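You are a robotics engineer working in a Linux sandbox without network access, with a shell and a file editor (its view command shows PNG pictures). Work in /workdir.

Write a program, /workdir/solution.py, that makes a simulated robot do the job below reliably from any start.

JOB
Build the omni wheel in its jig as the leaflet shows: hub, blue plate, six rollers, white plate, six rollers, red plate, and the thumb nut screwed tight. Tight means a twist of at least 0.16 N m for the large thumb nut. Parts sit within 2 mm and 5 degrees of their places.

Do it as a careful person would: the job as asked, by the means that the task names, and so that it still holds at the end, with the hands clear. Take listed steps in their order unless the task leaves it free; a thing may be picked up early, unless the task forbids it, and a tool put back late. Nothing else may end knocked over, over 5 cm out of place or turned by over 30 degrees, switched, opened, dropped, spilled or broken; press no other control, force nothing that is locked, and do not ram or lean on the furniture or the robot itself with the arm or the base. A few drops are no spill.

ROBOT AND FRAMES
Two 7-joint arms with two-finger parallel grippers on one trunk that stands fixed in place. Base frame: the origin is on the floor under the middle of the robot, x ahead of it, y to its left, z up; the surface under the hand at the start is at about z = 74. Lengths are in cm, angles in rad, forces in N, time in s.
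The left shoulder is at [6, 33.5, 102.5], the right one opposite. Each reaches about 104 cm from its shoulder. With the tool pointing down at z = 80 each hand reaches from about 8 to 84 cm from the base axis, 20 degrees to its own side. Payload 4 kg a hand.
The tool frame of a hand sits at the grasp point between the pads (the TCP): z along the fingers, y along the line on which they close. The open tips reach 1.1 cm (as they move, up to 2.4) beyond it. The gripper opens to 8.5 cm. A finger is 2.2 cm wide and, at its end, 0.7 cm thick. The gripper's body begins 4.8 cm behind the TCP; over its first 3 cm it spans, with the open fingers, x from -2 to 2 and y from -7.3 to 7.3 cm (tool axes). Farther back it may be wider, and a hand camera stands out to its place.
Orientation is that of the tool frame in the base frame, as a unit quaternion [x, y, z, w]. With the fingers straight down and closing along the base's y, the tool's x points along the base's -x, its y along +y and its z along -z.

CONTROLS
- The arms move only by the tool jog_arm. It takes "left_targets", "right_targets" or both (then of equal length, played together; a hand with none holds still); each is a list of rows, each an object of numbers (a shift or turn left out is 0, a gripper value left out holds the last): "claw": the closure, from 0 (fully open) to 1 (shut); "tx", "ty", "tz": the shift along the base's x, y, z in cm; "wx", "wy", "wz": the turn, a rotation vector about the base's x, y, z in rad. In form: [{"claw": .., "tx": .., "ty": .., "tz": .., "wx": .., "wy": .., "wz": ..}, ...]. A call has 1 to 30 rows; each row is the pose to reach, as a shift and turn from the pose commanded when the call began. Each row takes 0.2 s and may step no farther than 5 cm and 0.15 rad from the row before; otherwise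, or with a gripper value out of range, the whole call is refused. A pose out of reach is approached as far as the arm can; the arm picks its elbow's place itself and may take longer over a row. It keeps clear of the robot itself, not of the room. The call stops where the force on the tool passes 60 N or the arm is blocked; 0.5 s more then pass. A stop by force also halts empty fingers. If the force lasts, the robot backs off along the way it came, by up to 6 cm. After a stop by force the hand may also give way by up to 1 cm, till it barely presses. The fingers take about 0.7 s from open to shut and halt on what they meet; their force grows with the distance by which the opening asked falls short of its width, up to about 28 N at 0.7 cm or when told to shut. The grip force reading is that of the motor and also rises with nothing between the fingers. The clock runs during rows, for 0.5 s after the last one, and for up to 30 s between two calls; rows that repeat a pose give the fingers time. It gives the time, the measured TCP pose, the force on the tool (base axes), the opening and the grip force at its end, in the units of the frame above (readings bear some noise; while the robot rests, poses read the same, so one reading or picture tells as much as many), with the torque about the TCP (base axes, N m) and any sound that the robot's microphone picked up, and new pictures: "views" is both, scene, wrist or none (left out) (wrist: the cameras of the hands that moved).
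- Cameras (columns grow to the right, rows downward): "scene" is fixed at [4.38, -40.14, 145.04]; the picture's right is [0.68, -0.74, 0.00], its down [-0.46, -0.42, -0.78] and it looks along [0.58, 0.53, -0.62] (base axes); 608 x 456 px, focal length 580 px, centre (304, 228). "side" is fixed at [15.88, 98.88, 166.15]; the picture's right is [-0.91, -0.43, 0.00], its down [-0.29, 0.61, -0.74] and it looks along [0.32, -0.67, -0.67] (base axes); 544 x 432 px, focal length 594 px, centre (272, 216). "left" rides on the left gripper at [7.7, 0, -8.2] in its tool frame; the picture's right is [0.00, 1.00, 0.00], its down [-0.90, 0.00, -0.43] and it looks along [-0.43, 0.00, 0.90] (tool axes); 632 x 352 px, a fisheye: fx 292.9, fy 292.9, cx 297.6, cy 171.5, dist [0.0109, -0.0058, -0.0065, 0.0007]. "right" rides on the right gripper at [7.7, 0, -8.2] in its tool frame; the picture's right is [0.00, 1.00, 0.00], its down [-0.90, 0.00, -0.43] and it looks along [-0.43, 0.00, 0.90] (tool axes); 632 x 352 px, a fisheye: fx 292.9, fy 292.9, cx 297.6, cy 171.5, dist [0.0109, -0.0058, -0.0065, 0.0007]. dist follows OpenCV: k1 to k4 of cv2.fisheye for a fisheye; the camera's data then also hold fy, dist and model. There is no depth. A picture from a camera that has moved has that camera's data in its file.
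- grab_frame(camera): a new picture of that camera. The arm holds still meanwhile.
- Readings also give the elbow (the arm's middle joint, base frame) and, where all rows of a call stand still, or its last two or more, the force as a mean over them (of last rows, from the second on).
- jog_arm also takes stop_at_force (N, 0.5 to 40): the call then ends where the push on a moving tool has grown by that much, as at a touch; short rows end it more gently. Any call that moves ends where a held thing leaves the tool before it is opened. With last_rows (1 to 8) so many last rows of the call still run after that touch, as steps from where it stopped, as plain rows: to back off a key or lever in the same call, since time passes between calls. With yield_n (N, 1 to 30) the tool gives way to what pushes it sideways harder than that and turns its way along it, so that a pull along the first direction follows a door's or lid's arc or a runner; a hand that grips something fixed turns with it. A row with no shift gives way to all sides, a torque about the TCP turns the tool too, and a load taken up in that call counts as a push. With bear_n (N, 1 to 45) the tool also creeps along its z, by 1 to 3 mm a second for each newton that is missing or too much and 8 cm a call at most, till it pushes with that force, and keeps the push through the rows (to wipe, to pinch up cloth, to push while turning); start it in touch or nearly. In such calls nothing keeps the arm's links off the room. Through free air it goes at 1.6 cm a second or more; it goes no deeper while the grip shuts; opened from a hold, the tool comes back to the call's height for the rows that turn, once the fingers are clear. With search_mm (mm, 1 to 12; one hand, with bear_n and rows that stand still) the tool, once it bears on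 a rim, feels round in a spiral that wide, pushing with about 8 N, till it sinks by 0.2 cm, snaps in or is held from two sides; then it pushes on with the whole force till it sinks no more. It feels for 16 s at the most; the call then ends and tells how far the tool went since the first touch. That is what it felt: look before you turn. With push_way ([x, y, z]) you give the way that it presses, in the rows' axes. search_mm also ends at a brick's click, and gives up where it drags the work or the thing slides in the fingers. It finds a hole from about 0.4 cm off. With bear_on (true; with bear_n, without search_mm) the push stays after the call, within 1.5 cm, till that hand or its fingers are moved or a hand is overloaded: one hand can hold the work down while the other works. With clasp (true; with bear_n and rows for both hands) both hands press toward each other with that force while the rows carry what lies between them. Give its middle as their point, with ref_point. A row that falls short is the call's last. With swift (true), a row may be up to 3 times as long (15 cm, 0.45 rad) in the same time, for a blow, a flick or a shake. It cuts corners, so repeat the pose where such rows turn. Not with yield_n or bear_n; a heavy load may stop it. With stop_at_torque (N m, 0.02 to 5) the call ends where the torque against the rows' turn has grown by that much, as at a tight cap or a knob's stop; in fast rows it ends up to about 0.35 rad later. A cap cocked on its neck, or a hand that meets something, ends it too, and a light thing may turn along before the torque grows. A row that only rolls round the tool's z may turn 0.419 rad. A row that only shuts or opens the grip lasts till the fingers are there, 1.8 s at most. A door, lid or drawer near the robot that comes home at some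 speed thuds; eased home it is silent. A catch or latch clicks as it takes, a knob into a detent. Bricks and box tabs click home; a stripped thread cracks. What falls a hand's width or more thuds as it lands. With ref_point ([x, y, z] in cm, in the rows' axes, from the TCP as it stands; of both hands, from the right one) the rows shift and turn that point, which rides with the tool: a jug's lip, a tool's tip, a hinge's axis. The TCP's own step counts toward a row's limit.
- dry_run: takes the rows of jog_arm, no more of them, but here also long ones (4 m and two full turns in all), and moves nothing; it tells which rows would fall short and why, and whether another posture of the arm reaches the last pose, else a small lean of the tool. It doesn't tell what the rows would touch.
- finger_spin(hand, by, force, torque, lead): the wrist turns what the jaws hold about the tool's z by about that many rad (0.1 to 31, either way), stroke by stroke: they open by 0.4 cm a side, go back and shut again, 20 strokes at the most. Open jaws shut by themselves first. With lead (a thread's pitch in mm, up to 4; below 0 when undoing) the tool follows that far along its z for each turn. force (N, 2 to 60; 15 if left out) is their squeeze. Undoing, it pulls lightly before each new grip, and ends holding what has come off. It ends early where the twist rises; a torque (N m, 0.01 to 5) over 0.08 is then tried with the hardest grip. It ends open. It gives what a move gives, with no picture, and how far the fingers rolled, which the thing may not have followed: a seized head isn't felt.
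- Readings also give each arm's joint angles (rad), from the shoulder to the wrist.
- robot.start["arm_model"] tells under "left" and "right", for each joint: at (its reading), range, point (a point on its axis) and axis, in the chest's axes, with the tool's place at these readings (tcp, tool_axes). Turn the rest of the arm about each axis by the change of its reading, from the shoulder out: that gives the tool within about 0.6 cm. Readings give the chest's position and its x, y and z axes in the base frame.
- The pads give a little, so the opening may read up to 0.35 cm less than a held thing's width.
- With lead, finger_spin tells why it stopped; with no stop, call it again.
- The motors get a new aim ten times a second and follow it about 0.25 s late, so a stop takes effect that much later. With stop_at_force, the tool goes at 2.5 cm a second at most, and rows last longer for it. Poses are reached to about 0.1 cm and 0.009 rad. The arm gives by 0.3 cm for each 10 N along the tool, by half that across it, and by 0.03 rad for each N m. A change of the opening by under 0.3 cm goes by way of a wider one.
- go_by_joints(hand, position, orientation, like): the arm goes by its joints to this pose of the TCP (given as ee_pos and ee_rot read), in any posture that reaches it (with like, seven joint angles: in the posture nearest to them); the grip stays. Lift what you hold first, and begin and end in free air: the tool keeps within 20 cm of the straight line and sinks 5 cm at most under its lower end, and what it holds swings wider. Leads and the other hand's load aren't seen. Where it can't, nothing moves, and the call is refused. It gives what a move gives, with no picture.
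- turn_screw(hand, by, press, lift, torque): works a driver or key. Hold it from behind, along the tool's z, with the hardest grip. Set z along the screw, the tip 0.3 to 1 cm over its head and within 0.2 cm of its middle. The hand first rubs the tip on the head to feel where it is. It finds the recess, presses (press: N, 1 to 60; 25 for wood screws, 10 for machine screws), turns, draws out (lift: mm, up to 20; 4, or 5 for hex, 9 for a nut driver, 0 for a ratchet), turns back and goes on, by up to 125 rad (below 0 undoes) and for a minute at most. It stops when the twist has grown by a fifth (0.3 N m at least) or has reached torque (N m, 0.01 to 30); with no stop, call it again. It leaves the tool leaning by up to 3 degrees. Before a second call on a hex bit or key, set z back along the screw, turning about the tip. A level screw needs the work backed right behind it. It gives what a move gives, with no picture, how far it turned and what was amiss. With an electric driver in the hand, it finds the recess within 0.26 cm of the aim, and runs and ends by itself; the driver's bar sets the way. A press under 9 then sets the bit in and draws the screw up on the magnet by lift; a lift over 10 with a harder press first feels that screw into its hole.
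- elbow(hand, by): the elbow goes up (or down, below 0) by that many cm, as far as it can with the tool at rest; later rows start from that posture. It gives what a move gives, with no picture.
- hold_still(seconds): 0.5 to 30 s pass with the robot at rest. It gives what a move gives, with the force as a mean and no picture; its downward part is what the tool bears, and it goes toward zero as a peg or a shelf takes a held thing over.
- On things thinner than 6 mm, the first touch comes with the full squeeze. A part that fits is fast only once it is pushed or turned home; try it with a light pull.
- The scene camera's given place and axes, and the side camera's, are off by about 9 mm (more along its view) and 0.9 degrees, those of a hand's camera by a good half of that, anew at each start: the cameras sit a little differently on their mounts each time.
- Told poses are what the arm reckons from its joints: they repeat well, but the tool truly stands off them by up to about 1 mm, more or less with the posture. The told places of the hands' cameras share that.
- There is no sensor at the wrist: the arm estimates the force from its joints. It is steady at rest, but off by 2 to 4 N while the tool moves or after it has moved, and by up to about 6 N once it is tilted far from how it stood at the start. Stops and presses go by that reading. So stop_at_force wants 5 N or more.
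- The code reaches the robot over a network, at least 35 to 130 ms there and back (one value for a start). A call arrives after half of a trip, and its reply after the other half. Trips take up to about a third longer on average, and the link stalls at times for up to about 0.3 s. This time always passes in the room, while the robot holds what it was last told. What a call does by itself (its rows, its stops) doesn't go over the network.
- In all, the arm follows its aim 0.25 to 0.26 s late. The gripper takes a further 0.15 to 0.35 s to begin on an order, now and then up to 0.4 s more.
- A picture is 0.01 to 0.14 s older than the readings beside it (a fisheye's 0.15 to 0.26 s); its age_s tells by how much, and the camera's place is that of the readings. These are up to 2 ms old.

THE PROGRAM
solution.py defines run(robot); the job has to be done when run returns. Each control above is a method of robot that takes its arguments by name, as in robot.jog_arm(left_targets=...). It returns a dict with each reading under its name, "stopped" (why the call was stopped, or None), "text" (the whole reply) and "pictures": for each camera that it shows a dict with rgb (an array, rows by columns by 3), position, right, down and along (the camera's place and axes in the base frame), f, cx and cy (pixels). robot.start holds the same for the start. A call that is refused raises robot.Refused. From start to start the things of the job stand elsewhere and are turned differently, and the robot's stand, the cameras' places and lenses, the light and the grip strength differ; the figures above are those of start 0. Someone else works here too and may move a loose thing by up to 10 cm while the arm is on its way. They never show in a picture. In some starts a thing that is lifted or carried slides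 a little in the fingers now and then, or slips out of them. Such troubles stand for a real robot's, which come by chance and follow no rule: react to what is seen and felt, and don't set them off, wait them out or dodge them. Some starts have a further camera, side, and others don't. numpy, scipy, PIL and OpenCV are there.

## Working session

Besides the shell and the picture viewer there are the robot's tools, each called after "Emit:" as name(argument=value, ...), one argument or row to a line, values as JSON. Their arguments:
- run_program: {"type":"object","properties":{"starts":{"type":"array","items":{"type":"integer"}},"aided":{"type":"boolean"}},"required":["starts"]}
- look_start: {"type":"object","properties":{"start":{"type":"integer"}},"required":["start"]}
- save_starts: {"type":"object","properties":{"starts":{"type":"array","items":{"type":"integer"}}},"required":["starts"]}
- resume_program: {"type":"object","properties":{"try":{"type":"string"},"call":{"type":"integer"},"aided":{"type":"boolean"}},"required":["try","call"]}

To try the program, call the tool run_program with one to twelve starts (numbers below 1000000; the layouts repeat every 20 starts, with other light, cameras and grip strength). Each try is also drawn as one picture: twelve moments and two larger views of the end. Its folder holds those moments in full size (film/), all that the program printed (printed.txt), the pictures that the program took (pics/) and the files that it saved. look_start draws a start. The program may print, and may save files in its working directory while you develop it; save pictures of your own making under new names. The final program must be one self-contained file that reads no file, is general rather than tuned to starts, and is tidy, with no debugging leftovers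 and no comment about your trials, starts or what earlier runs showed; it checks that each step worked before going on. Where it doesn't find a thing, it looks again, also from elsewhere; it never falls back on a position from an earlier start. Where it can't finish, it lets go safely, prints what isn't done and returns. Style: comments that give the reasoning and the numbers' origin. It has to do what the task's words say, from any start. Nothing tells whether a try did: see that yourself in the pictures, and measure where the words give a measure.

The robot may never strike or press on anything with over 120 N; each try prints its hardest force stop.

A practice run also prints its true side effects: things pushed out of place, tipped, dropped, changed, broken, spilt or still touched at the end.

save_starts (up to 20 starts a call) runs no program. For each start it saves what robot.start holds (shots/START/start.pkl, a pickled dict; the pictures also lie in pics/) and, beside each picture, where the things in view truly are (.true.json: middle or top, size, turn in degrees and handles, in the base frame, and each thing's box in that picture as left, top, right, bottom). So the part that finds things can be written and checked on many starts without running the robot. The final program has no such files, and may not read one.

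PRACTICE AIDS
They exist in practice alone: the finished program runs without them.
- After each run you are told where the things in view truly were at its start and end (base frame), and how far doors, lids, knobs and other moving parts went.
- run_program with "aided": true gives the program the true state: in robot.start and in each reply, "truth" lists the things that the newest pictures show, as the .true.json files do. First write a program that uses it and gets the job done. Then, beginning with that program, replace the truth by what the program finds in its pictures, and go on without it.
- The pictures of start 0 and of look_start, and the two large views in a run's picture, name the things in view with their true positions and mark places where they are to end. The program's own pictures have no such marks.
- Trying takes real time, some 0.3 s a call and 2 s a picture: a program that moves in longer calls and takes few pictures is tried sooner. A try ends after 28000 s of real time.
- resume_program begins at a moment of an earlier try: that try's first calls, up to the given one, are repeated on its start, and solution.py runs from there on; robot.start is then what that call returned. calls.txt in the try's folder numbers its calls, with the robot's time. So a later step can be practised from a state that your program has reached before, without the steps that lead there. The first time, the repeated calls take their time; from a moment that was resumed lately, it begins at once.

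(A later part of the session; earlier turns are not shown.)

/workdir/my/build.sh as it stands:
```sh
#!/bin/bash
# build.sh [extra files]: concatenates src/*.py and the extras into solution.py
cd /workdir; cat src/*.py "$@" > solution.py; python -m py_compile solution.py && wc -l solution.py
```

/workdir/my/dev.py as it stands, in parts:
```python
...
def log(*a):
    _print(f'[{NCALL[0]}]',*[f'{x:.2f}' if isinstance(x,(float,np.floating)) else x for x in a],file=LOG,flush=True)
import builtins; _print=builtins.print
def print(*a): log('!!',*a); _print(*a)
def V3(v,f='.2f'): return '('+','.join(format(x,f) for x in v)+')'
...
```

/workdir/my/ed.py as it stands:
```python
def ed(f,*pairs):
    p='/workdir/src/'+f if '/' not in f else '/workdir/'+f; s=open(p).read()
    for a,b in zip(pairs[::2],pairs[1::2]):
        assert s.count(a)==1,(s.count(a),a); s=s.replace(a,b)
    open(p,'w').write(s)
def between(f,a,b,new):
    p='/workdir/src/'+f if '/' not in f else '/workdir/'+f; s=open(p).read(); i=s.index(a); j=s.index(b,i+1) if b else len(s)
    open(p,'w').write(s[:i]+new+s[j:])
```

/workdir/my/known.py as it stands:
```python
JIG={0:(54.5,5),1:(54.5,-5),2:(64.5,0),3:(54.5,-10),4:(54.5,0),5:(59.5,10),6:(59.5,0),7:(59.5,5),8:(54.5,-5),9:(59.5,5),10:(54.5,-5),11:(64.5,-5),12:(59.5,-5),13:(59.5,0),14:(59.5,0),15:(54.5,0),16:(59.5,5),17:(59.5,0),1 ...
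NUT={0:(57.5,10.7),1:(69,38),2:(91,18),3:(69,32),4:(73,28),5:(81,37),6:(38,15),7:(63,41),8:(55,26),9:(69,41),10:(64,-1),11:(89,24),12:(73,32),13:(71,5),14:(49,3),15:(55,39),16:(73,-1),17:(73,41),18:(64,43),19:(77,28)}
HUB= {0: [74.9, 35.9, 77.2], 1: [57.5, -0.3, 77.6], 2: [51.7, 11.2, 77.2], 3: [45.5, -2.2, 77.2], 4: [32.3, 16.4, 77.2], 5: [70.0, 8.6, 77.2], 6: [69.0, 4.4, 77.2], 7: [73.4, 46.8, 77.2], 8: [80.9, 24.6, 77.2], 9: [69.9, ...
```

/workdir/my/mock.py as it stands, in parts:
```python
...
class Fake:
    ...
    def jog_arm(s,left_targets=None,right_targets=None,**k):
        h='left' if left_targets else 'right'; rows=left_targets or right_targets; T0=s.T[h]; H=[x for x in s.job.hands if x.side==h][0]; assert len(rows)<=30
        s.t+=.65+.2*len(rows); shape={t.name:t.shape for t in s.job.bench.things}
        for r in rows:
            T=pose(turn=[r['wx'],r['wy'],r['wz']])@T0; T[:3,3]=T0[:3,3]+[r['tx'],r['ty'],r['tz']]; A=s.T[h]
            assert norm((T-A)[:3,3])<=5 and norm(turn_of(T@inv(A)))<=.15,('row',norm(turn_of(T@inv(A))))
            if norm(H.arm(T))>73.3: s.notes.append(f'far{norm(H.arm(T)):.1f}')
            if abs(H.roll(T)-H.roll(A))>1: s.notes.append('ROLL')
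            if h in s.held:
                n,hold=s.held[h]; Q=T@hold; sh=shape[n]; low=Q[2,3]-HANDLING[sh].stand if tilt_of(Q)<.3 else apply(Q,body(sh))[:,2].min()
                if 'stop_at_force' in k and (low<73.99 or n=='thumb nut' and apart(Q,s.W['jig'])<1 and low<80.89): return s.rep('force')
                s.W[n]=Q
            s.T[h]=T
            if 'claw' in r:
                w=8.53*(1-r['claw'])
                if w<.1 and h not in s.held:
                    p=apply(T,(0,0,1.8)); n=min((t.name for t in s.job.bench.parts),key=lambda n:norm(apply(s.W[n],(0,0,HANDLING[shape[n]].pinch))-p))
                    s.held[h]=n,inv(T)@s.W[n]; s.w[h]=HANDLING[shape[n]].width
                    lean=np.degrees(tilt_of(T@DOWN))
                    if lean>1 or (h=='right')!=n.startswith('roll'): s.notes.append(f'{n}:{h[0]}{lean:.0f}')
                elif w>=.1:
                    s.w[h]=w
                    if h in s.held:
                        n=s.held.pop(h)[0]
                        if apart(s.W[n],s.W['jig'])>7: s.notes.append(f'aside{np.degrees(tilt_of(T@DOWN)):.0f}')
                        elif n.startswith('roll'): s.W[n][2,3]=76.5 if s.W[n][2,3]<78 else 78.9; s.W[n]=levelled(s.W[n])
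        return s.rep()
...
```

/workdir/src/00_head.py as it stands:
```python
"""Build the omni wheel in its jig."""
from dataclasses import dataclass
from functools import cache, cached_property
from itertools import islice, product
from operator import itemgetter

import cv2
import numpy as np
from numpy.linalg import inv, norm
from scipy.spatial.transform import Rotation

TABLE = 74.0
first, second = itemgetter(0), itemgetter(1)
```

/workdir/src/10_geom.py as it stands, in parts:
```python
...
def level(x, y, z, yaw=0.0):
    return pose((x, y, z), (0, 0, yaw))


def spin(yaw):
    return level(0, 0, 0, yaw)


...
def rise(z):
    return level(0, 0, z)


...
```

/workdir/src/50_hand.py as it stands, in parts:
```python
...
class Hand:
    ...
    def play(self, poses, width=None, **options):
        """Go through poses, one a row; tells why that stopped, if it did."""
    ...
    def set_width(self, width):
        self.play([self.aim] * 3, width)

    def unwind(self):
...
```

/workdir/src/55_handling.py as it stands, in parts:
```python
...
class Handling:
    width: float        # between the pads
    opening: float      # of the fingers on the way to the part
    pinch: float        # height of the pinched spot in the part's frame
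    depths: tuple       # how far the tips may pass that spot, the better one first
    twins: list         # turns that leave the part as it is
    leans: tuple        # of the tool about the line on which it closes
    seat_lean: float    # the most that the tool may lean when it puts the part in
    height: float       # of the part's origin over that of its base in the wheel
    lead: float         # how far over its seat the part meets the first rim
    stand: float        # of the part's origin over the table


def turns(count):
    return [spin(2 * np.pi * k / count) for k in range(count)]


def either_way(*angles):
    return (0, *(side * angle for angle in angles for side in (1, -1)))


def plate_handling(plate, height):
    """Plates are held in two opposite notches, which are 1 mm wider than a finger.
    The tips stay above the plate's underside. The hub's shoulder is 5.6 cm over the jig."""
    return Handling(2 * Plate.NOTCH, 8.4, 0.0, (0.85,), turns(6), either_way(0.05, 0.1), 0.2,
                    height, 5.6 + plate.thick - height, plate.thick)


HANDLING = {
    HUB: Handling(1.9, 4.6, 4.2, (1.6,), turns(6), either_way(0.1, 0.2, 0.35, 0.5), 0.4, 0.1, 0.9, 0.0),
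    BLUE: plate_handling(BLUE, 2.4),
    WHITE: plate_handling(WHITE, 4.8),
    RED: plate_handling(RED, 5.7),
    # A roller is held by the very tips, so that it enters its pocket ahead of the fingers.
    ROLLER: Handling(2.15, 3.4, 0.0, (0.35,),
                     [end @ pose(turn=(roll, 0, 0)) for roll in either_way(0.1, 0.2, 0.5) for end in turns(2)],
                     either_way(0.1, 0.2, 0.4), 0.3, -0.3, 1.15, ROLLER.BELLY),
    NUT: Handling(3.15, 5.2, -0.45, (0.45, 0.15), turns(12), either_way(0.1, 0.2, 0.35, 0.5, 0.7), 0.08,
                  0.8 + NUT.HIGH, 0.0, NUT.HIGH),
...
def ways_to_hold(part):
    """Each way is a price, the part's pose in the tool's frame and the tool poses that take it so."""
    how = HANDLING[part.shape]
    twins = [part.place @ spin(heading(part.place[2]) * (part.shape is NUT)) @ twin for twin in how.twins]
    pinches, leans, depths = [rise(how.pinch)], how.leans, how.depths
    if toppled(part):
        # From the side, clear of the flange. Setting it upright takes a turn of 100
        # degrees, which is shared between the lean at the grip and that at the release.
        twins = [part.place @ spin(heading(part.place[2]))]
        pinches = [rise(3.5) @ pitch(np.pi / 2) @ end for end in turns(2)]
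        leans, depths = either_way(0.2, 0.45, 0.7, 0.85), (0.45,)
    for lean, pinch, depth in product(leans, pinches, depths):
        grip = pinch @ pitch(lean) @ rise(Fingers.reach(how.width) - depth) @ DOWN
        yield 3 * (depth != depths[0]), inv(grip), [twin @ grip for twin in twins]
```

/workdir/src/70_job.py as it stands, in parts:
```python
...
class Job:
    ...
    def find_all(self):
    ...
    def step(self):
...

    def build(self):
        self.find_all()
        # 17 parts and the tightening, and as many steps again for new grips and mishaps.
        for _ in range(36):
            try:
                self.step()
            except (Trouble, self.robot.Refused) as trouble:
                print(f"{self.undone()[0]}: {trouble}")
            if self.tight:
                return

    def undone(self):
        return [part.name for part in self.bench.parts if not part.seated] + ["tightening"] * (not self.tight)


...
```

Emit:
run_program(
  starts=[0,2,5,8,9,10,11,18],
  aided=true,
)

```text
start 0: the program ran to its end; ended at 705 s after 461 calls; force stops 2, the hardest at 60 N; side effects: none; picture: runs/007_start0/film.png
truly, at the start (base frame, cm): hex hub middle [74.9, 35.9, 77.2], turned -11.0 degrees; lower plate middle [44.9, 26.3, 76.5], turned -83.0 degrees; roller middle [64.3, -25.9, 76.2], turned 157.0 degrees; roller middle [60.0, -24.0, 76.2], turned 157.0 degrees; roller middle [55.8, -22.2, 76.2], turned 157.0 degrees; roller middle [51.6, -20.4, 76.2], turned 157.0 degrees; roller middle [66.6, -20.3, 76.2], turned 157.0 degrees; roller middle [62.4, -18.5, 76.2], turned 157.0 degrees; middle plate middle [43.2, 39.8, 77.2], turned -83.0 degrees; roller middle [58.2, -16.7, 76.2], turned 157.0 degrees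; roller middle [54.0, -14.9, 76.2], turned 157.0 degrees; roller middle [69.0, -14.8, 76.2], turned 157.0 degrees; roller middle [64.8, -13.0, 76.2], turned 157.0 degrees; roller middle [60.6, -11.2, 76.2], turned 157.0 degrees; roller middle [56.4, -9.4, 76.2], turned 157.0 degrees; upper plate middle [57.8, 27.8, 76.4], turned -83.0 degrees
truly, at the end (base frame, cm): hex hub middle [54.5, 5.0, 77.7], turned -28.0 degrees; lower plate middle [45.0, 26.4, 76.5], turned -99.0 degrees; roller middle [64.3, -25.9, 76.2], turned 157.0 degrees; roller middle [60.0, -24.0, 76.2], turned 157.0 degrees; roller middle [55.8, -22.2, 76.2], turned 157.0 degrees; roller middle [51.6, -20.4, 76.2], turned 157.0 degrees; roller middle [66.6, -20.3, 76.2], turned 157.0 degrees; roller middle [62.4, -18.5, 76.2], turned 157.0 degrees; middle plate middle [43.3, 39.8, 77.2], turned -83.0 degrees; roller middle [58.2, -16.7, 76.2], turned 157.0 degrees; roller middle [54.0, -14.9, 76.2], turned 157.0 degrees; roller middle [69.0, -14.8, 76.2], turned 157.0 degrees; roller middle [64.8, -13.0, 76.2], turned 157.0 degrees; roller middle [60.6, -11.2, 76.2], turned 157.0 degrees; roller middle [56.4, -9.4, 76.2], turned 157.0 degrees; upper plate middle [57.8, 27.8, 76.4], turned -83.0 degrees
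blue plate: the grip missed
blue plate: the grip missed
blue plate: the grip missed
blue plate: the grip missed
blue plate: the grip missed
blue plate: the grip missed
blue plate: the grip missed
blue plate: the grip missed
blue plate: the grip missed
blue plate: the grip missed
blue plate: the grip missed
blue plate: the grip missed
blue plate: the grip missed
blue plate: the grip missed
blue plate: the grip missed
blue plate: the grip missed
blue plate: the grip missed
blue plate: the grip missed
blue plate: the grip missed
blue plate: the grip missed
blue plate: the grip missed
blue plate: the grip missed
blue plate: the grip missed
blue plate: the grip missed
blue plate: the grip missed
blue plate: the grip missed
blue plate: the grip missed
blue plate: the grip missed
blue plate: the grip missed
blue plate: the grip missed
blue plate: the grip missed
blue plate: the grip missed
blue plate: the grip missed
blue plate: the grip missed
Not done: blue plate, roller 1, roller 2, roller 3, roller 4, roller 5, roller 6, white plate, roller 7, roller 8, roller 9, roller 10, roller 11, roller 12, red plate, thumb nut, tightening

start 2: the program ran to its end; ended at 701 s after 467 calls; force stops 0; side effects: none; picture: runs/007_start2/film.png
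truly, at the start (base frame, cm): hex hub middle [51.7, 11.2, 77.2], turned 146.0 degrees; lower plate middle [62.8, 17.7, 76.5], turned -90.0 degrees; roller middle [60.3, -29.0, 76.2], turned 145.0 degrees; roller middle [56.6, -26.4, 76.2], turned 145.0 degrees; roller middle [52.8, -23.7, 76.2], turned 145.0 degrees; roller middle [49.1, -21.1, 76.2], turned 145.0 degrees; roller middle [63.8, -24.2, 76.2], turned 145.0 degrees; roller middle [60.1, -21.5, 76.2], turned 145.0 degrees; middle plate middle [62.8, 31.3, 77.2], turned -90.0 degrees; roller middle [56.3, -18.8, 76.2], turned 145.0 degrees; roller middle [52.6, -16.2, 76.2], turned 145.0 degrees; roller middle [67.3, -19.3, 76.2], turned 145.0 degrees; roller middle [63.5, -16.6, 76.2], turned 145.0 degrees; roller middle [59.8, -13.9, 76.2], turned 145.0 degrees; roller middle [56.0, -11.3, 76.2], turned 145.0 degrees; upper plate middle [75.8, 17.7, 76.4], turned -90.0 degrees
truly, at the end (base frame, cm): hex hub middle [64.5, 0.0, 77.7], turned 150.0 degrees; lower plate middle [63.0, 17.8, 76.5], turned -110.0 degrees; roller middle [60.3, -29.0, 76.2], turned 145.0 degrees; roller middle [56.6, -26.4, 76.2], turned 145.0 degrees; roller middle [52.8, -23.7, 76.2], turned 145.0 degrees; roller middle [49.1, -21.1, 76.2], turned 145.0 degrees; roller middle [63.8, -24.2, 76.2], turned 145.0 degrees; roller middle [60.1, -21.5, 76.2], turned 145.0 degrees; middle plate middle [62.8, 31.3, 77.2], turned -90.0 degrees; roller middle [56.3, -18.8, 76.2], turned 145.0 degrees; roller middle [52.6, -16.2, 76.2], turned 145.0 degrees; roller middle [67.3, -19.3, 76.2], turned 145.0 degrees; roller middle [63.5, -16.6, 76.2], turned 145.0 degrees; roller middle [59.8, -13.9, 76.2], turned 145.0 degrees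; roller middle [56.0, -11.3, 76.2], turned 145.0 degrees; upper plate middle [75.8, 17.7, 76.4], turned -90.0 degrees
blue plate: the grip missed
blue plate: the grip missed
blue plate: the grip missed
blue plate: the grip missed
blue plate: the grip missed
blue plate: the grip missed
blue plate: the grip missed
blue plate: the grip missed
blue plate: the grip missed
blue plate: the grip missed
blue plate: the grip missed
blue plate: the grip missed
blue plate: the grip missed
blue plate: the grip missed
blue plate: the grip missed
blue plate: the grip missed
blue plate: the grip missed
blue plate: the grip missed
blue plate: the grip missed
blue plate: the grip missed
blue plate: the grip missed
blue plate: the grip missed
blue plate: the grip missed
blue plate: the grip missed
blue plate: the grip missed
blue plate: the grip missed
blue plate: the grip missed
blue plate: the grip missed
blue plate: the grip missed
blue plate: the grip missed
blue plate: the grip missed
blue plate: the grip missed
blue plate: the grip missed
blue plate: the grip missed
blue plate: the grip missed
Not done: blue plate, roller 1, roller 2, roller 3, roller 4, roller 5, roller 6, white plate, roller 7, roller 8, roller 9, roller 10, roller 11, roller 12, red plate, thumb nut, tightening

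start 5: the program ran to its end; ended at 671 s after 454 calls; force stops 3, the hardest at 60 N; side effects: none; picture: runs/007_start5/film.png
truly, at the start (base frame, cm): hex hub middle [70.0, 8.6, 77.2], turned 63.0 degrees; lower plate middle [49.8, 29.4, 76.5], turned -92.0 degrees; roller middle [61.2, -18.0, 76.2], turned -168.0 degrees; roller middle [56.7, -19.0, 76.2], turned -168.0 degrees; roller middle [52.2, -19.9, 76.2], turned -168.0 degrees; roller middle [47.7, -20.9, 76.2], turned -168.0 degrees; roller middle [59.9, -12.1, 76.2], turned -168.0 degrees; roller middle [55.4, -13.1, 76.2], turned -168.0 degrees; middle plate middle [50.1, 43.0, 77.2], turned -92.0 degrees; roller middle [50.9, -14.1, 76.2], turned -168.0 degrees; roller middle [46.4, -15.1, 76.2], turned -168.0 degrees; roller middle [58.6, -6.3, 76.2], turned -168.0 degrees; roller middle [54.1, -7.2, 76.2], turned -168.0 degrees; roller middle [49.6, -8.2, 76.2], turned -168.0 degrees; roller middle [45.1, -9.2, 76.2], turned -168.0 degrees; upper plate middle [62.8, 29.0, 76.4], turned -92.0 degrees
truly, at the end (base frame, cm): hex hub middle [59.5, 10.0, 77.7], turned 90.0 degrees; lower plate middle [49.9, 29.5, 76.5], turned -103.0 degrees; roller middle [61.2, -18.0, 76.2], turned -168.0 degrees; roller middle [56.7, -19.0, 76.2], turned -168.0 degrees; roller middle [52.2, -19.9, 76.2], turned -168.0 degrees; roller middle [47.7, -20.9, 76.2], turned -168.0 degrees; roller middle [59.9, -12.1, 76.2], turned -168.0 degrees; roller middle [55.4, -13.1, 76.2], turned -168.0 degrees; middle plate middle [50.2, 43.0, 77.2], turned -91.0 degrees; roller middle [50.9, -14.1, 76.2], turned -168.0 degrees; roller middle [46.4, -15.1, 76.2], turned -168.0 degrees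; roller middle [58.6, -6.3, 76.2], turned -168.0 degrees; roller middle [54.1, -7.2, 76.2], turned -168.0 degrees; roller middle [49.6, -8.2, 76.2], turned -168.0 degrees; roller middle [45.1, -9.2, 76.2], turned -168.0 degrees; upper plate middle [62.8, 29.0, 76.4], turned -91.0 degrees
blue plate: the grip missed
blue plate: the grip missed
blue plate: the grip missed
blue plate: the grip missed
blue plate: the grip missed
blue plate: the grip missed
blue plate: the grip missed
blue plate: the grip missed
blue plate: the grip missed
blue plate: the grip missed
blue plate: the grip missed
blue plate: the grip missed
blue plate: the grip missed
blue plate: the grip missed
blue plate: the grip missed
blue plate: the grip missed
blue plate: the grip missed
blue plate: the grip missed
blue plate: the grip missed
blue plate: the grip missed
blue plate: the grip missed
blue plate: the grip missed
blue plate: the grip missed
blue plate: the grip missed
blue plate: the grip missed
blue plate: the grip missed
blue plate: the grip missed
blue plate: the grip missed
blue plate: the grip missed
blue plate: the grip missed
blue plate: the grip missed
blue plate: the grip missed
blue plate: the grip missed
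blue plate: the grip missed
blue plate: the grip missed
Not done: blue plate, roller 1, roller 2, roller 3, roller 4, roller 5, roller 6, white plate, roller 7, roller 8, roller 9, roller 10, roller 11, roller 12, red plate, thumb nut, tightening

start 8: the program ran to its end; ended at 739 s after 448 calls; force stops 3, the hardest at 60 N; side effects: none; picture: runs/007_start8/film.png
truly, at the start (base frame, cm): hex hub middle [80.9, 24.6, 77.2], turned -71.0 degrees; lower plate middle [41.0, 11.2, 76.5], turned -86.0 degrees; roller middle [66.2, -33.4, 76.2], turned -164.0 degrees; roller middle [61.8, -34.6, 76.2], turned -164.0 degrees; roller middle [57.3, -35.9, 76.2], turned -164.0 degrees; roller middle [52.9, -37.1, 76.2], turned -164.0 degrees; roller middle [64.6, -27.6, 76.2], turned -164.0 degrees; roller middle [60.2, -28.8, 76.2], turned -164.0 degrees; middle plate middle [40.1, 24.8, 77.2], turned -86.0 degrees; roller middle [55.7, -30.1, 76.2], turned -164.0 degrees; roller middle [51.3, -31.3, 76.2], turned -164.0 degrees; roller middle [63.0, -21.8, 76.2], turned -164.0 degrees; roller middle [58.5, -23.1, 76.2], turned -164.0 degrees; roller middle [54.1, -24.3, 76.2], turned -164.0 degrees; roller middle [49.7, -25.5, 76.2], turned -164.0 degrees; upper plate middle [54.0, 12.0, 76.4], turned -86.0 degrees
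truly, at the end (base frame, cm): hex hub middle [54.5, -5.0, 77.7], turned -92.0 degrees; lower plate middle [41.1, 11.0, 76.5], turned -100.0 degrees; roller middle [66.2, -33.4, 76.2], turned -164.0 degrees; roller middle [61.8, -34.6, 76.2], turned -164.0 degrees; roller middle [57.3, -35.9, 76.2], turned -164.0 degrees; roller middle [52.9, -37.1, 76.2], turned -164.0 degrees; roller middle [64.6, -27.6, 76.2], turned -164.0 degrees; roller middle [60.2, -28.8, 76.2], turned -164.0 degrees; middle plate middle [40.1, 24.7, 77.2], turned -86.0 degrees; roller middle [55.7, -30.1, 76.2], turned -164.0 degrees; roller middle [51.3, -31.3, 76.2], turned -164.0 degrees; roller middle [63.0, -21.8, 76.2], turned -164.0 degrees; roller middle [58.5, -23.1, 76.2], turned -164.0 degrees; roller middle [54.1, -24.3, 76.2], turned -164.0 degrees; roller middle [49.7, -25.5, 76.2], turned -164.0 degrees; upper plate middle [54.0, 12.0, 76.4], turned -86.0 degrees
blue plate: the grip missed
blue plate: the grip missed
blue plate: the grip missed
blue plate: the grip missed
blue plate: the grip missed
blue plate: the grip missed
blue plate: the grip missed
blue plate: the grip missed
blue plate: the grip missed
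blue plate: the grip missed
blue plate: the grip missed
blue plate: the grip missed
blue plate: the grip missed
blue plate: the grip missed
blue plate: the grip missed
blue plate: the grip missed
blue plate: the grip missed
blue plate: the grip missed
blue plate: the grip missed
blue plate: the grip missed
blue plate: the grip missed
blue plate: the grip missed
blue plate: the grip missed
blue plate: the grip missed
blue plate: the grip missed
blue plate: the grip missed
blue plate: the grip missed
blue plate: the grip missed
blue plate: the grip missed
blue plate: the grip missed
blue plate: the grip missed
blue plate: the grip missed
blue plate: the grip missed
blue plate: the grip missed
blue plate: the grip missed
Not done: blue plate, roller 1, roller 2, roller 3, roller 4, roller 5, roller 6, white plate, roller 7, roller 8, roller 9, roller 10, roller 11, roller 12, red plate, thumb nut, tightening

start 9: the program ran to its end; ended at 704 s after 450 calls; force stops 1, the hardest at 60 N; side effects: none; picture: runs/007_start9/film.png
truly, at the start (base frame, cm): hex hub middle [69.9, 7.8, 77.2], turned 58.0 degrees; lower plate middle [52.2, 22.7, 76.5], turned -91.0 degrees; roller middle [63.2, -21.6, 76.2], turned -167.0 degrees; roller middle [58.7, -22.7, 76.2], turned -167.0 degrees; roller middle [54.3, -23.7, 76.2], turned -167.0 degrees; roller middle [49.8, -24.7, 76.2], turned -167.0 degrees; roller middle [61.9, -15.8, 76.2], turned -167.0 degrees; roller middle [57.4, -16.8, 76.2], turned -167.0 degrees; middle plate middle [52.4, 36.3, 77.2], turned -91.0 degrees; roller middle [52.9, -17.8, 76.2], turned -167.0 degrees; roller middle [48.4, -18.9, 76.2], turned -167.0 degrees; roller middle [60.5, -9.9, 76.2], turned -167.0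 degrees; roller middle [56.1, -11.0, 76.2], turned -167.0 degrees; roller middle [51.6, -12.0, 76.2], turned -167.0 degrees; roller middle [47.1, -13.0, 76.2], turned -167.0 degrees; upper plate middle [65.2, 22.6, 76.4], turned -91.0 degrees
truly, at the end (base frame, cm): hex hub middle [59.5, 5.0, 77.7], turned 90.0 degrees; lower plate middle [52.4, 22.8, 76.5], turned -107.0 degrees; roller middle [63.2, -21.6, 76.2], turned -167.0 degrees; roller middle [58.7, -22.7, 76.2], turned -167.0 degrees; roller middle [54.3, -23.7, 76.2], turned -167.0 degrees; roller middle [49.8, -24.7, 76.2], turned -167.0 degrees; roller middle [61.9, -15.8, 76.2], turned -167.0 degrees; roller middle [57.4, -16.8, 76.2], turned -167.0 degrees; middle plate middle [52.4, 36.2, 77.2], turned -91.0 degrees; roller middle [52.9, -17.8, 76.2], turned -167.0 degrees; roller middle [48.4, -18.9, 76.2], turned -167.0 degrees; roller middle [60.5, -9.9, 76.2], turned -167.0 degrees; roller middle [56.1, -11.0, 76.2], turned -167.0 degrees; roller middle [51.6, -12.0, 76.2], turned -167.0 degrees; roller middle [47.1, -13.0, 76.2], turned -167.0 degrees; upper plate middle [65.3, 22.5, 76.4], turned -91.0 degrees
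blue plate: the grip missed
blue plate: the grip missed
blue plate: the grip missed
blue plate: the grip missed
blue plate: the grip missed
blue plate: the grip missed
blue plate: the grip missed
blue plate: the grip missed
blue plate: the grip missed
blue plate: the grip missed
blue plate: the grip missed
blue plate: the grip missed
blue plate: the grip missed
blue plate: the grip missed
blue plate: the grip missed
blue plate: the grip missed
blue plate: the grip missed
blue plate: the grip missed
blue plate: the grip missed
blue plate: the grip missed
blue plate: the grip missed
blue plate: the grip missed
blue plate: the grip missed
blue plate: the grip missed
blue plate: the grip missed
blue plate: the grip missed
blue plate: the grip missed
blue plate: the grip missed
blue plate: the grip missed
blue plate: the grip missed
blue plate: the grip missed
blue plate: the grip missed
blue plate: the grip missed
blue plate: the grip missed
blue plate: the grip missed
Not done: blue plate, roller 1, roller 2, roller 3, roller 4, roller 5, roller 6, white plate, roller 7, roller 8, roller 9, roller 10, roller 11, roller 12, red plate, thumb nut, tightening

start 10: the program ran to its end; ended at 685 s after 431 calls; force stops 0; side effects: none; picture: runs/007_start10/film.png
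truly, at the start (base frame, cm): hex hub middle [53.2, 4.3, 75.9], turned 15.0 degrees; lower plate middle [48.3, 12.0, 76.5], turned -58.0 degrees; roller middle [62.6, -31.3, 76.2], turned -165.0 degrees; roller middle [58.2, -32.5, 76.2], turned -165.0 degrees; roller middle [53.7, -33.7, 76.2], turned -165.0 degrees; roller middle [49.3, -35.0, 76.2], turned -165.0 degrees; roller middle [61.0, -25.5, 76.2], turned -165.0 degrees; roller middle [56.6, -26.7, 76.2], turned -165.0 degrees; middle plate middle [42.8, 24.3, 77.2], turned -66.0 degrees; roller middle [52.2, -28.0, 76.2], turned -165.0 degrees; roller middle [47.7, -29.2, 76.2], turned -165.0 degrees; roller middle [59.4, -19.7, 76.2], turned -165.0 degrees; roller middle [55.0, -20.9, 76.2], turned -165.0 degrees; roller middle [50.6, -22.2, 76.2], turned -165.0 degrees; roller middle [46.1, -23.4, 76.2], turned -165.0 degrees; upper plate middle [60.2, 17.3, 76.4], turned -66.0 degrees
truly, at the end (base frame, cm): hex hub middle [54.5, -5.0, 77.7], turned -90.0 degrees; lower plate middle [48.5, 12.1, 76.5], turned -47.0 degrees; roller middle [62.6, -31.3, 76.2], turned -165.0 degrees; roller middle [58.2, -32.5, 76.2], turned -165.0 degrees; roller middle [53.7, -33.7, 76.2], turned -165.0 degrees; roller middle [49.3, -35.0, 76.2], turned -165.0 degrees; roller middle [61.0, -25.5, 76.2], turned -165.0 degrees; roller middle [56.6, -26.7, 76.2], turned -165.0 degrees; middle plate middle [42.8, 24.3, 77.2], turned -66.0 degrees; roller middle [52.2, -28.0, 76.2], turned -165.0 degrees; roller middle [47.7, -29.2, 76.2], turned -165.0 degrees; roller middle [59.4, -19.7, 76.2], turned -165.0 degrees; roller middle [55.0, -20.9, 76.2], turned -165.0 degrees; roller middle [50.6, -22.2, 76.2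], turned -165.0 degrees; roller middle [46.1, -23.4, 76.2], turned -165.0 degrees; upper plate middle [60.2, 17.3, 76.4], turned -66.0 degrees
blue plate: the grip missed
blue plate: the grip missed
blue plate: the grip missed
blue plate: the grip missed
blue plate: the grip missed
blue plate: the grip missed
blue plate: the grip missed
blue plate: the grip missed
blue plate: the grip missed
blue plate: the grip missed
blue plate: the grip missed
blue plate: the grip missed
blue plate: the grip missed
blue plate: the grip missed
blue plate: the grip missed
blue plate: the grip missed
blue plate: the grip missed
blue plate: the grip missed
blue plate: the grip missed
blue plate: the grip missed
blue plate: the grip missed
blue plate: the grip missed
blue plate: the grip missed
blue plate: the grip missed
blue plate: the grip missed
blue plate: the grip missed
blue plate: the grip missed
blue plate: the grip missed
blue plate: the grip missed
blue plate: the grip missed
blue plate: the grip missed
blue plate: the grip missed
blue plate: the grip missed
blue plate: the grip missed
Not done: blue plate, roller 1, roller 2, roller 3, roller 4, roller 5, roller 6, white plate, roller 7, roller 8, roller 9, roller 10, roller 11, roller 12, red plate, thumb nut, tightening

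start 11: the program ran to its end; ended at 813 s after 481 calls; force stops 1, the hardest at 60 N; side effects: none; picture: runs/007_start11/film.png
truly, at the start (base frame, cm): hex hub middle [75.8, -3.4, 77.2], turned 90.0 degrees; lower plate middle [54.2, 17.6, 76.5], turned -105.0 degrees; roller middle [66.4, -35.8, 76.2], turned 166.0 degrees; roller middle [61.9, -34.7, 76.2], turned 166.0 degrees; roller middle [57.4, -33.6, 76.2], turned 166.0 degrees; roller middle [53.0, -32.4, 76.2], turned 166.0 degrees; roller middle [67.8, -29.9, 76.2], turned 166.0 degrees; roller middle [63.4, -28.8, 76.2], turned 166.0 degrees; middle plate middle [57.6, 30.7, 77.2], turned -105.0 degrees; roller middle [58.9, -27.7, 76.2], turned 166.0 degrees; roller middle [54.4, -26.6, 76.2], turned 166.0 degrees; roller middle [69.3, -24.1, 76.2], turned 166.0 degrees; roller middle [64.8, -23.0, 76.2], turned 166.0 degrees; roller middle [60.3, -21.9, 76.2], turned 166.0 degrees; roller middle [55.9, -20.8, 76.2], turned 166.0 degrees; upper plate middle [66.8, 14.3, 76.4], turned -105.0 degrees
truly, at the end (base frame, cm): hex hub middle [64.5, -5.0, 77.7], turned 90.0 degrees; lower plate middle [54.3, 17.5, 76.5], turned -120.0 degrees; roller middle [66.4, -35.8, 76.2], turned 166.0 degrees; roller middle [61.9, -34.7, 76.2], turned 166.0 degrees; roller middle [57.4, -33.6, 76.2], turned 166.0 degrees; roller middle [53.0, -32.4, 76.2], turned 166.0 degrees; roller middle [67.8, -29.9, 76.2], turned 166.0 degrees; roller middle [63.4, -28.8, 76.2], turned 166.0 degrees; middle plate middle [57.6, 30.7, 77.2], turned -105.0 degrees; roller middle [58.9, -27.7, 76.2], turned 166.0 degrees; roller middle [54.4, -26.6, 76.2], turned 166.0 degrees; roller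 middle [69.3, -24.1, 76.2], turned 166.0 degrees; roller middle [64.8, -23.0, 76.2], turned 166.0 degrees; roller middle [60.3, -21.9, 76.2], turned 166.0 degrees; roller middle [55.9, -20.8, 76.2], turned 166.0 degrees; upper plate middle [66.8, 14.3, 76.4], turned -105.0 degrees
blue plate: the grip missed
blue plate: the grip missed
blue plate: the grip missed
blue plate: the grip missed
blue plate: the grip missed
blue plate: the grip missed
blue plate: the grip missed
blue plate: the grip missed
blue plate: the grip missed
blue plate: the grip missed
blue plate: the grip missed
blue plate: the grip missed
blue plate: the grip missed
blue plate: the grip missed
blue plate: the grip missed
blue plate: the grip missed
blue plate: the grip missed
blue plate: the grip missed
blue plate: the grip missed
blue plate: the grip missed
blue plate: the grip missed
blue plate: the grip missed
blue plate: the grip missed
blue plate: the grip missed
blue plate: the grip missed
blue plate: the grip missed
blue plate: the grip missed
blue plate: the grip missed
blue plate: the grip missed
blue plate: the grip missed
blue plate: the grip missed
blue plate: the grip missed
blue plate: the grip missed
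blue plate: the grip missed
blue plate: the grip missed
Not done: blue plate, roller 1, roller 2, roller 3, roller 4, roller 5, roller 6, white plate, roller 7, roller 8, roller 9, roller 10, roller 11, roller 12, red plate, thumb nut, tightening

start 18: the program ran to its end; ended at 675 s after 430 calls; force stops 0; side effects: none; picture: runs/007_start18/film.png
truly, at the start (base frame, cm): hex hub middle [58.9, 6.6, 77.6], turned -142.0 degrees; lower plate middle [53.2, 20.6, 76.5], turned -65.0 degrees; roller middle [62.9, -31.3, 76.2], turned 166.0 degrees; roller middle [58.4, -30.1, 76.2], turned 166.0 degrees; roller middle [53.9, -29.0, 76.2], turned 166.0 degrees; roller middle [49.5, -27.9, 76.2], turned 166.0 degrees; roller middle [64.3, -25.4, 76.2], turned 166.0 degrees; roller middle [59.9, -24.3, 76.2], turned 166.0 degrees; middle plate middle [47.4, 32.9, 77.2], turned -65.0 degrees; roller middle [55.4, -23.2, 76.2], turned 166.0 degrees; roller middle [51.0, -22.0, 76.2], turned 166.0 degrees; roller middle [65.8, -19.6, 76.2], turned 166.0 degrees; roller middle [61.4, -18.5, 76.2], turned 166.0 degrees; roller middle [56.9, -17.4, 76.2], turned 166.0 degrees; roller middle [52.4, -16.2, 76.2], turned 166.0 degrees; upper plate middle [65.0, 26.2, 76.4], turned -65.0 degrees
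truly, at the end (base frame, cm): hex hub middle [59.5, 0.0, 77.7], turned -148.0 degrees; lower plate middle [53.5, 20.6, 76.5], turned -41.0 degrees; roller middle [62.9, -31.3, 76.2], turned 166.0 degrees; roller middle [58.4, -30.1, 76.2], turned 166.0 degrees; roller middle [53.9, -29.0, 76.2], turned 166.0 degrees; roller middle [49.5, -27.9, 76.2], turned 166.0 degrees; roller middle [64.3, -25.4, 76.2], turned 166.0 degrees; roller middle [59.9, -24.3, 76.2], turned 166.0 degrees; middle plate middle [47.5, 32.9, 77.2], turned -65.0 degrees; roller middle [55.4, -23.2, 76.2], turned 166.0 degrees; roller middle [51.0, -22.0, 76.2], turned 166.0 degrees; roller middle [65.8, -19.6, 76.2], turned 166.0 degrees; roller middle [61.4, -18.5, 76.2], turned 166.0 degrees; roller middle [56.9, -17.4, 76.2], turned 166.0 degrees; roller middle [52.4, -16.2, 76.2], turned 166.0 degrees; upper plate middle [65.1, 26.2, 76.4], turned -65.0 degrees
blue plate: the grip missed
blue plate: the grip missed
blue plate: the grip missed
blue plate: the grip missed
blue plate: the grip missed
blue plate: the grip missed
blue plate: the grip missed
blue plate: the grip missed
blue plate: the grip missed
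blue plate: the grip missed
blue plate: the grip missed
blue plate: the grip missed
blue plate: the grip missed
blue plate: the grip missed
blue plate: the grip missed
blue plate: the grip missed
blue plate: the grip missed
blue plate: the grip missed
blue plate: the grip missed
blue plate: the grip missed
blue plate: the grip missed
blue plate: the grip missed
blue plate: the grip missed
blue plate: the grip missed
blue plate: the grip missed
blue plate: the grip missed
blue plate: the grip missed
blue plate: the grip missed
blue plate: the grip missed
blue plate: the grip missed
blue plate: the grip missed
blue plate: the grip missed
blue plate: the grip missed
blue plate: the grip missed
blue plate: the grip missed
Not done: blue plate, roller 1, roller 2, roller 3, roller 4, roller 5, roller 6, white plate, roller 7, roller 8, roller 9, roller 10, roller 11, roller 12, red plate, thumb nut, tightening
```

```bash
cd /workdir; ls runs/007_start0; for d in runs/007*; do echo $d $(tail -1 $d/log.txt); done
```

```text
calls.txt
film
film.png
log.txt
pics
printed.txt
shots.pkl
solution.py
runs/007_start0 [461] cpu 20.05 pics 81
runs/007_start10 [431] cpu 20.28 pics 81
runs/007_start11 [481] cpu 20.50 pics 88
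runs/007_start18 [430] cpu 19.86 pics 81
runs/007_start2 [467] cpu 19.55 pics 81
runs/007_start5 [454] cpu 19.27 pics 81
runs/007_start8 [448] cpu 19.42 pics 80
runs/007_start9 [450] cpu 18.94 pics 81
```

```bash
cd /workdir/my; python - <<'E'
from ed import *
ed('55_handling.py',"    pinch: float        # height of the pinched spot in the part's frame","    pinch: np.ndarray   # the pinched spot in the part's frame, with y across the pads",
"8.4, 0.0, (0.85,)","8.4, spin(np.pi / 2), (0.85,)","4.6, 4.2, (1.6,), turns(6), either_way(0.1, 0.2, 0.35, 0.5), 0.4, 0.1, 0.9, 0.0),","4.6, level(0, 0, 4.2, np.pi / 2), (1.6,), turns(6), either_way(0.1, 0.2, 0.35, 0.5), 0.4,\n                  0.1, 0.9, 0.0),",
"3.4, 0.0, (0.35,)","3.4, rise(0), (0.35,)","5.2, -0.45, ","5.2, rise(-0.45), ","[rise(how.pinch)]","[how.pinch]")
between('70_job.py','    def build(self):','    def undone','''    def build(self):
        self.find_all()
        tries = Counter()
        # A part takes up to three steps where it has to be gripped anew; the rest are for mishaps.
        while self.undone() and tries[self.undone()[0]] < 8:
            task = self.undone()[0]
            tries[task] += 1
            try:
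                self.step()
            except (Trouble, self.robot.Refused) as trouble:
                print(f"{task}: {trouble}")

''')
ed('00_head.py',"from dataclasses","from collections import Counter\nfrom dataclasses")
ed('50_hand.py',"        self.play([self.aim] * 3, width)\n",'        """The tips advance as the fingers shut, so that is guarded too."""\n        self.play([self.aim] * 3, width, stop_at_force=15)\n')
ed('my/mock.py',"(0,0,HANDLING[shape[n]].pinch)","HANDLING[shape[n]].pinch[:3,3]")
ed('my/dev.py',"def print(*a): log('!!',*a); _print(*a)","def print(*a): log('!!',*a)")
E
python mock.py 0 8 10 11; cd ..; my/build.sh my/dev.py; for s in 0 10; do echo "-- $s"; awk '/== ..blue/{exit} /==/{p=1} p' runs/007_start$s/log.txt | cut -c1-170; done; for s in 2 5 8 9 11 18; do grep -E "width|held|insert|check" runs/007_start$s/log.txt | cut -d' ' -f2- | tr '\n' '|'; echo; done
```

```text
0 681s calls262 pics114 cpu4 aside0 thumb nut: it does not show in its seat Not done: thumb nut, tightening
8 663s calls253 pics112 cpu3 hub:l11 thumb nut: it does not show in its seat Not done: thumb nut, tightening
10 695s calls264 pics114 cpu4 hub:l35 aside64 hub:r0 blue plate:r0 thumb nut: it does not show in its seat Not done: thumb nut, tightening
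11 652s calls250 pics107 cpu3 hub:r11 blue plate:r0 thumb nut:l29 aside29 thumb nut: it does not show in its seat Not done: thumb nut, tightening
1477 solution.py
-- 0
[17] == ['hub'] 30s
[21] refine thumb nut 0.92 (57.45,10.82,75.67) y0.0 t0.4 
[21] grip left lean0 roll0.9
[23] width 3.16
[25]    > jog_arm stopped in row 11 (left hand): FORCE
[27] aside (39.41,4.94,80.64) y-0.1 t0.1
[27] == ['hub'] 64s
[31] refine hub 0.77 (74.89,35.83,74.09) y46.7 t0.4 err(-0,-1,1) tt0
[31] grip left lean0 roll0.8
[33] width 2.20
[35] held 0.72 (0.2,-0.1,-0.0) (0.1,0.3,0.0) err(-2,-0,0) tt0 base 0.95
[44] insert True (-0.0,-0.5,0.6) lean0
[47] check hub True 0.80 (-0.4,-0.1,0.5)mm(-0.2,-0.4,-0.1) err(-1,-0,0) tt0 twist0.0
-- 10
[17] == ['hub'] 41s
[22] refine hub 0.73 (53.72,1.25,76.70) y-88.6 t100.0 err(-1,0,2) tt98
[22] grip left lean36 roll3.9
[24] width 2.20
[26]    > jog_arm stopped in row 12 (left hand): FORCE
[28] aside (36.50,-9.44,80.13) y-121.9 t64.1
[28] == ['hub'] 84s
[34] refine hub 0.79 (39.39,-4.73,74.12) y61.7 t0.2 err(-1,-0,1) tt0
[34] grip right lean0 roll0.7
[36] width 2.20
[38] held 0.73 (0.0,-0.1,0.2) (0.1,0.7,-0.0) err(-1,0,-0) tt0 base 0.78
[44] insert True (0.2,0.0,1.1) lean1
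[47] check hub True 0.77 (-0.3,1.2,0.9)mm(0.5,0.7,0.4) err(-1,0,-1) tt0 twist0.0
width 2.21|held 0.67 (0.5,0.1,-0.1) (0.1,0.3,0.0) err(-1,-0,1) tt0 base 0.92|   > jog_arm the left tool went since the first touch: [-0.04, 0.01, -0.72] stopped in row 3 (left hand): it sank and bears again, or is held from two sides|   > jog_arm the left tool went since the first touch: [-0.02, 0.07, 0.03] stopped in row 3 (left hand): it sank and bears again, or is held from two sides|insert True (-1.7,1.8,2.4) lean0|check hub True 0.73 (-0.8,0.2,1.3)mm(-0.1,-0.5,-0.3) err(0,-0,-1) tt0 twist0.0|   > jog_arm stopped in row 1 (left hand): the held thing left the tool|   > jog_arm stopped in row 1 (left hand): the held thing left the tool|   > jog_arm stopped in row 1 (left hand): the held thing left the tool|   > jog_arm stopped in row 2 (left hand): the held thing left the tool|   > jog_arm stopped in row 1 (left hand): the held thing left the tool|   > jog_arm stopped in row 1 (left hand): the held thing left the tool|   > jog_arm stopped in row 1 (left hand): the held thing left the tool|   > jog_arm stopped in row 1 (left hand): the held thing left the tool|   > jog_arm stopped in row 1 (left hand): the held thing left the tool|   > jog_arm stopped in row 1 (left hand): the held thing left the tool|   > jog_arm stopped in row 1 (left hand): the held thing left the tool|
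width 2.20|held 0.65 (0.5,0.1,0.2) (0.1,0.1,0.0) err(0,-0,1) tt0 base 0.98|   > jog_arm the left tool went since the first touch: [-0.1, 0.04, -0.71] stopped in row 3 (left hand): it sank and bears again, or is held from two sides|insert True (-0.9,0.2,1.1) lean0|check hub True 0.80 (-0.1,0.5,0.7)mm(-0.1,-0.3,0.5) err(0,-1,0) tt0 twist0.0|   > jog_arm stopped in row 1 (left hand): the held thing left the tool|   > jog_arm stopped in row 2 (left hand): the held thing left the tool|   > jog_arm stopped in row 2 (left hand): the held thing left the tool|   > jog_arm stopped in row 2 (left hand): the held thing left the tool|   > jog_arm stopped in row 1 (left hand): the held thing left the tool|   > jog_arm stopped in row 2 (left hand): the held thing left the tool|   > jog_arm stops so far: 2, the hardest at 60 N stopped in row 1 (left hand): the held thing left the tool|   > jog_arm stops so far: 2, the hardest at 60 N stopped in row 1 (left hand): the held thing left the tool|   > jog_arm stops so far: 2, the hardest at 60 N stopped in row 1 (left hand): the held thing left the tool|   > jog_arm stops so far: 2, the hardest at 60 N stopped in row 1 (left hand): the held thing left the tool|
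width 2.18|held 0.61 (0.6,-0.1,-0.2) (0.4,-0.4,0.1) err(2,-1,1) tt0 base 0.89|insert True (1.4,-1.7,1.6) lean12|check hub True 0.66 (0.7,-0.6,2.8)mm(0.2,-0.1,-0.6) err(-0,1,-2) tt0 twist0.0|   > jog_arm stopped in row 1 (left hand): the held thing left the tool|   > jog_arm stops so far: 1, the hardest at 60 N stopped in row 1 (left hand): the held thing left the tool|   > jog_arm stops so far: 2, the hardest at 60 N stopped in row 1 (left hand): the held thing left the tool|   > jog_arm stops so far: 2, the hardest at 60 N stopped in row 2 (left hand): the held thing left the tool|   > jog_arm stops so far: 2, the hardest at 60 N stopped in row 1 (left hand): the held thing left the tool|   > jog_arm stops so far: 2, the hardest at 60 N stopped in row 3 (left hand): the held thing left the tool|   > jog_arm stops so far: 3, the hardest at 60 N stopped in row 1 (left hand): the held thing left the tool|   > jog_arm stops so far: 3, the hardest at 60 N stopped in row 2 (left hand): the held thing left the tool|
width 2.21|held 0.73 (-0.1,0.2,0.3) (-0.1,0.7,0.0) err(-2,-0,0) tt0 base 0.92|   > jog_arm the left tool went since the first touch: [-0.01, 0.01, -0.69] stopped in row 3 (left hand): it sank and bears again, or is held from two sides|insert True (-0.3,-0.5,1.4) lean1|check hub True 0.76 (-0.3,-0.1,0.9)mm(0.4,-0.7,0.1) err(-1,1,-1) tt0 twist0.0|   > jog_arm stopped in row 1 (left hand): the held thing left the tool|   > jog_arm stopped in row 3 (left hand): the held thing left the tool|   > jog_arm stopped in row 1 (left hand): the held thing left the tool|   > jog_arm stopped in row 1 (left hand): the held thing left the tool|   > jog_arm stopped in row 2 (left hand): the held thing left the tool|   > jog_arm stopped in row 1 (left hand): the held thing left the tool|
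width 2.20|held 0.67 (-0.1,0.1,-0.1) (-0.2,0.9,-0.0) err(1,0,1) tt0 base 0.80|   > jog_arm the right tool went since the first touch: [-0.22, 0.0, 0.04] stopped in row 3 (right hand): it sank and bears again, or is held from two sides|insert True (-1.2,0.1,2.2) lean11|check hub True 0.83 (1.2,0.2,2.1)mm(0.4,0.5,-0.4) err(0,-0,-1) tt0 twist0.0|   > jog_arm stopped in row 2 (left hand): the held thing left the tool|   > jog_arm stopped in row 2 (left hand): the held thing left the tool|   > jog_arm stopped in row 2 (left hand): the held thing left the tool|   > jog_arm stopped in row 1 (left hand): the held thing left the tool|   > jog_arm stopped in row 1 (left hand): the held thing left the tool|   > jog_arm stopped in row 1 (left hand): the held thing left the tool|   > jog_arm stopped in row 1 (left hand): the held thing left the tool|   > jog_arm stopped in row 2 (left hand): the held thing left the tool|   > jog_arm stopped in row 3 (left hand): the held thing left the tool|   > jog_arm stopped in row 1 (left hand): the held thing left the tool|   > jog_arm stops so far: 1, the hardest at 60 N stopped in row 1 (left hand): the held thing left the tool|   > jog_arm stops so far: 1, the hardest at 60 N stopped in row 3 (left hand): the held thing left the tool|
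width 2.21|held 0.70 (-0.7,0.2,0.3) (-0.3,-0.1,-0.0) err(1,-1,-0) tt0 base 0.78|   > jog_arm the left tool went since the first touch: [0.0, 0.01, -0.68] stopped in row 3 (left hand): it sank and bears again, or is held from two sides|insert True (-0.8,-0.7,0.5) lean0|check hub True 0.81 (-0.7,-0.6,1.1)mm(0.4,-0.2,0.0) err(1,0,-1) tt0 twist0.0|   > jog_arm stopped in row 1 (left hand): the held thing left the tool|   > jog_arm stopped in row 1 (left hand): the held thing left the tool|   > jog_arm stopped in row 1 (left hand): the held thing left the tool|   > jog_arm stopped in row 2 (left hand): the held thing left the tool|   > jog_arm stopped in row 1 (left hand): the held thing left the tool|   > jog_arm stopped in row 1 (left hand): the held thing left the tool|   > jog_arm stopped in row 1 (left hand): the held thing left the tool|
```

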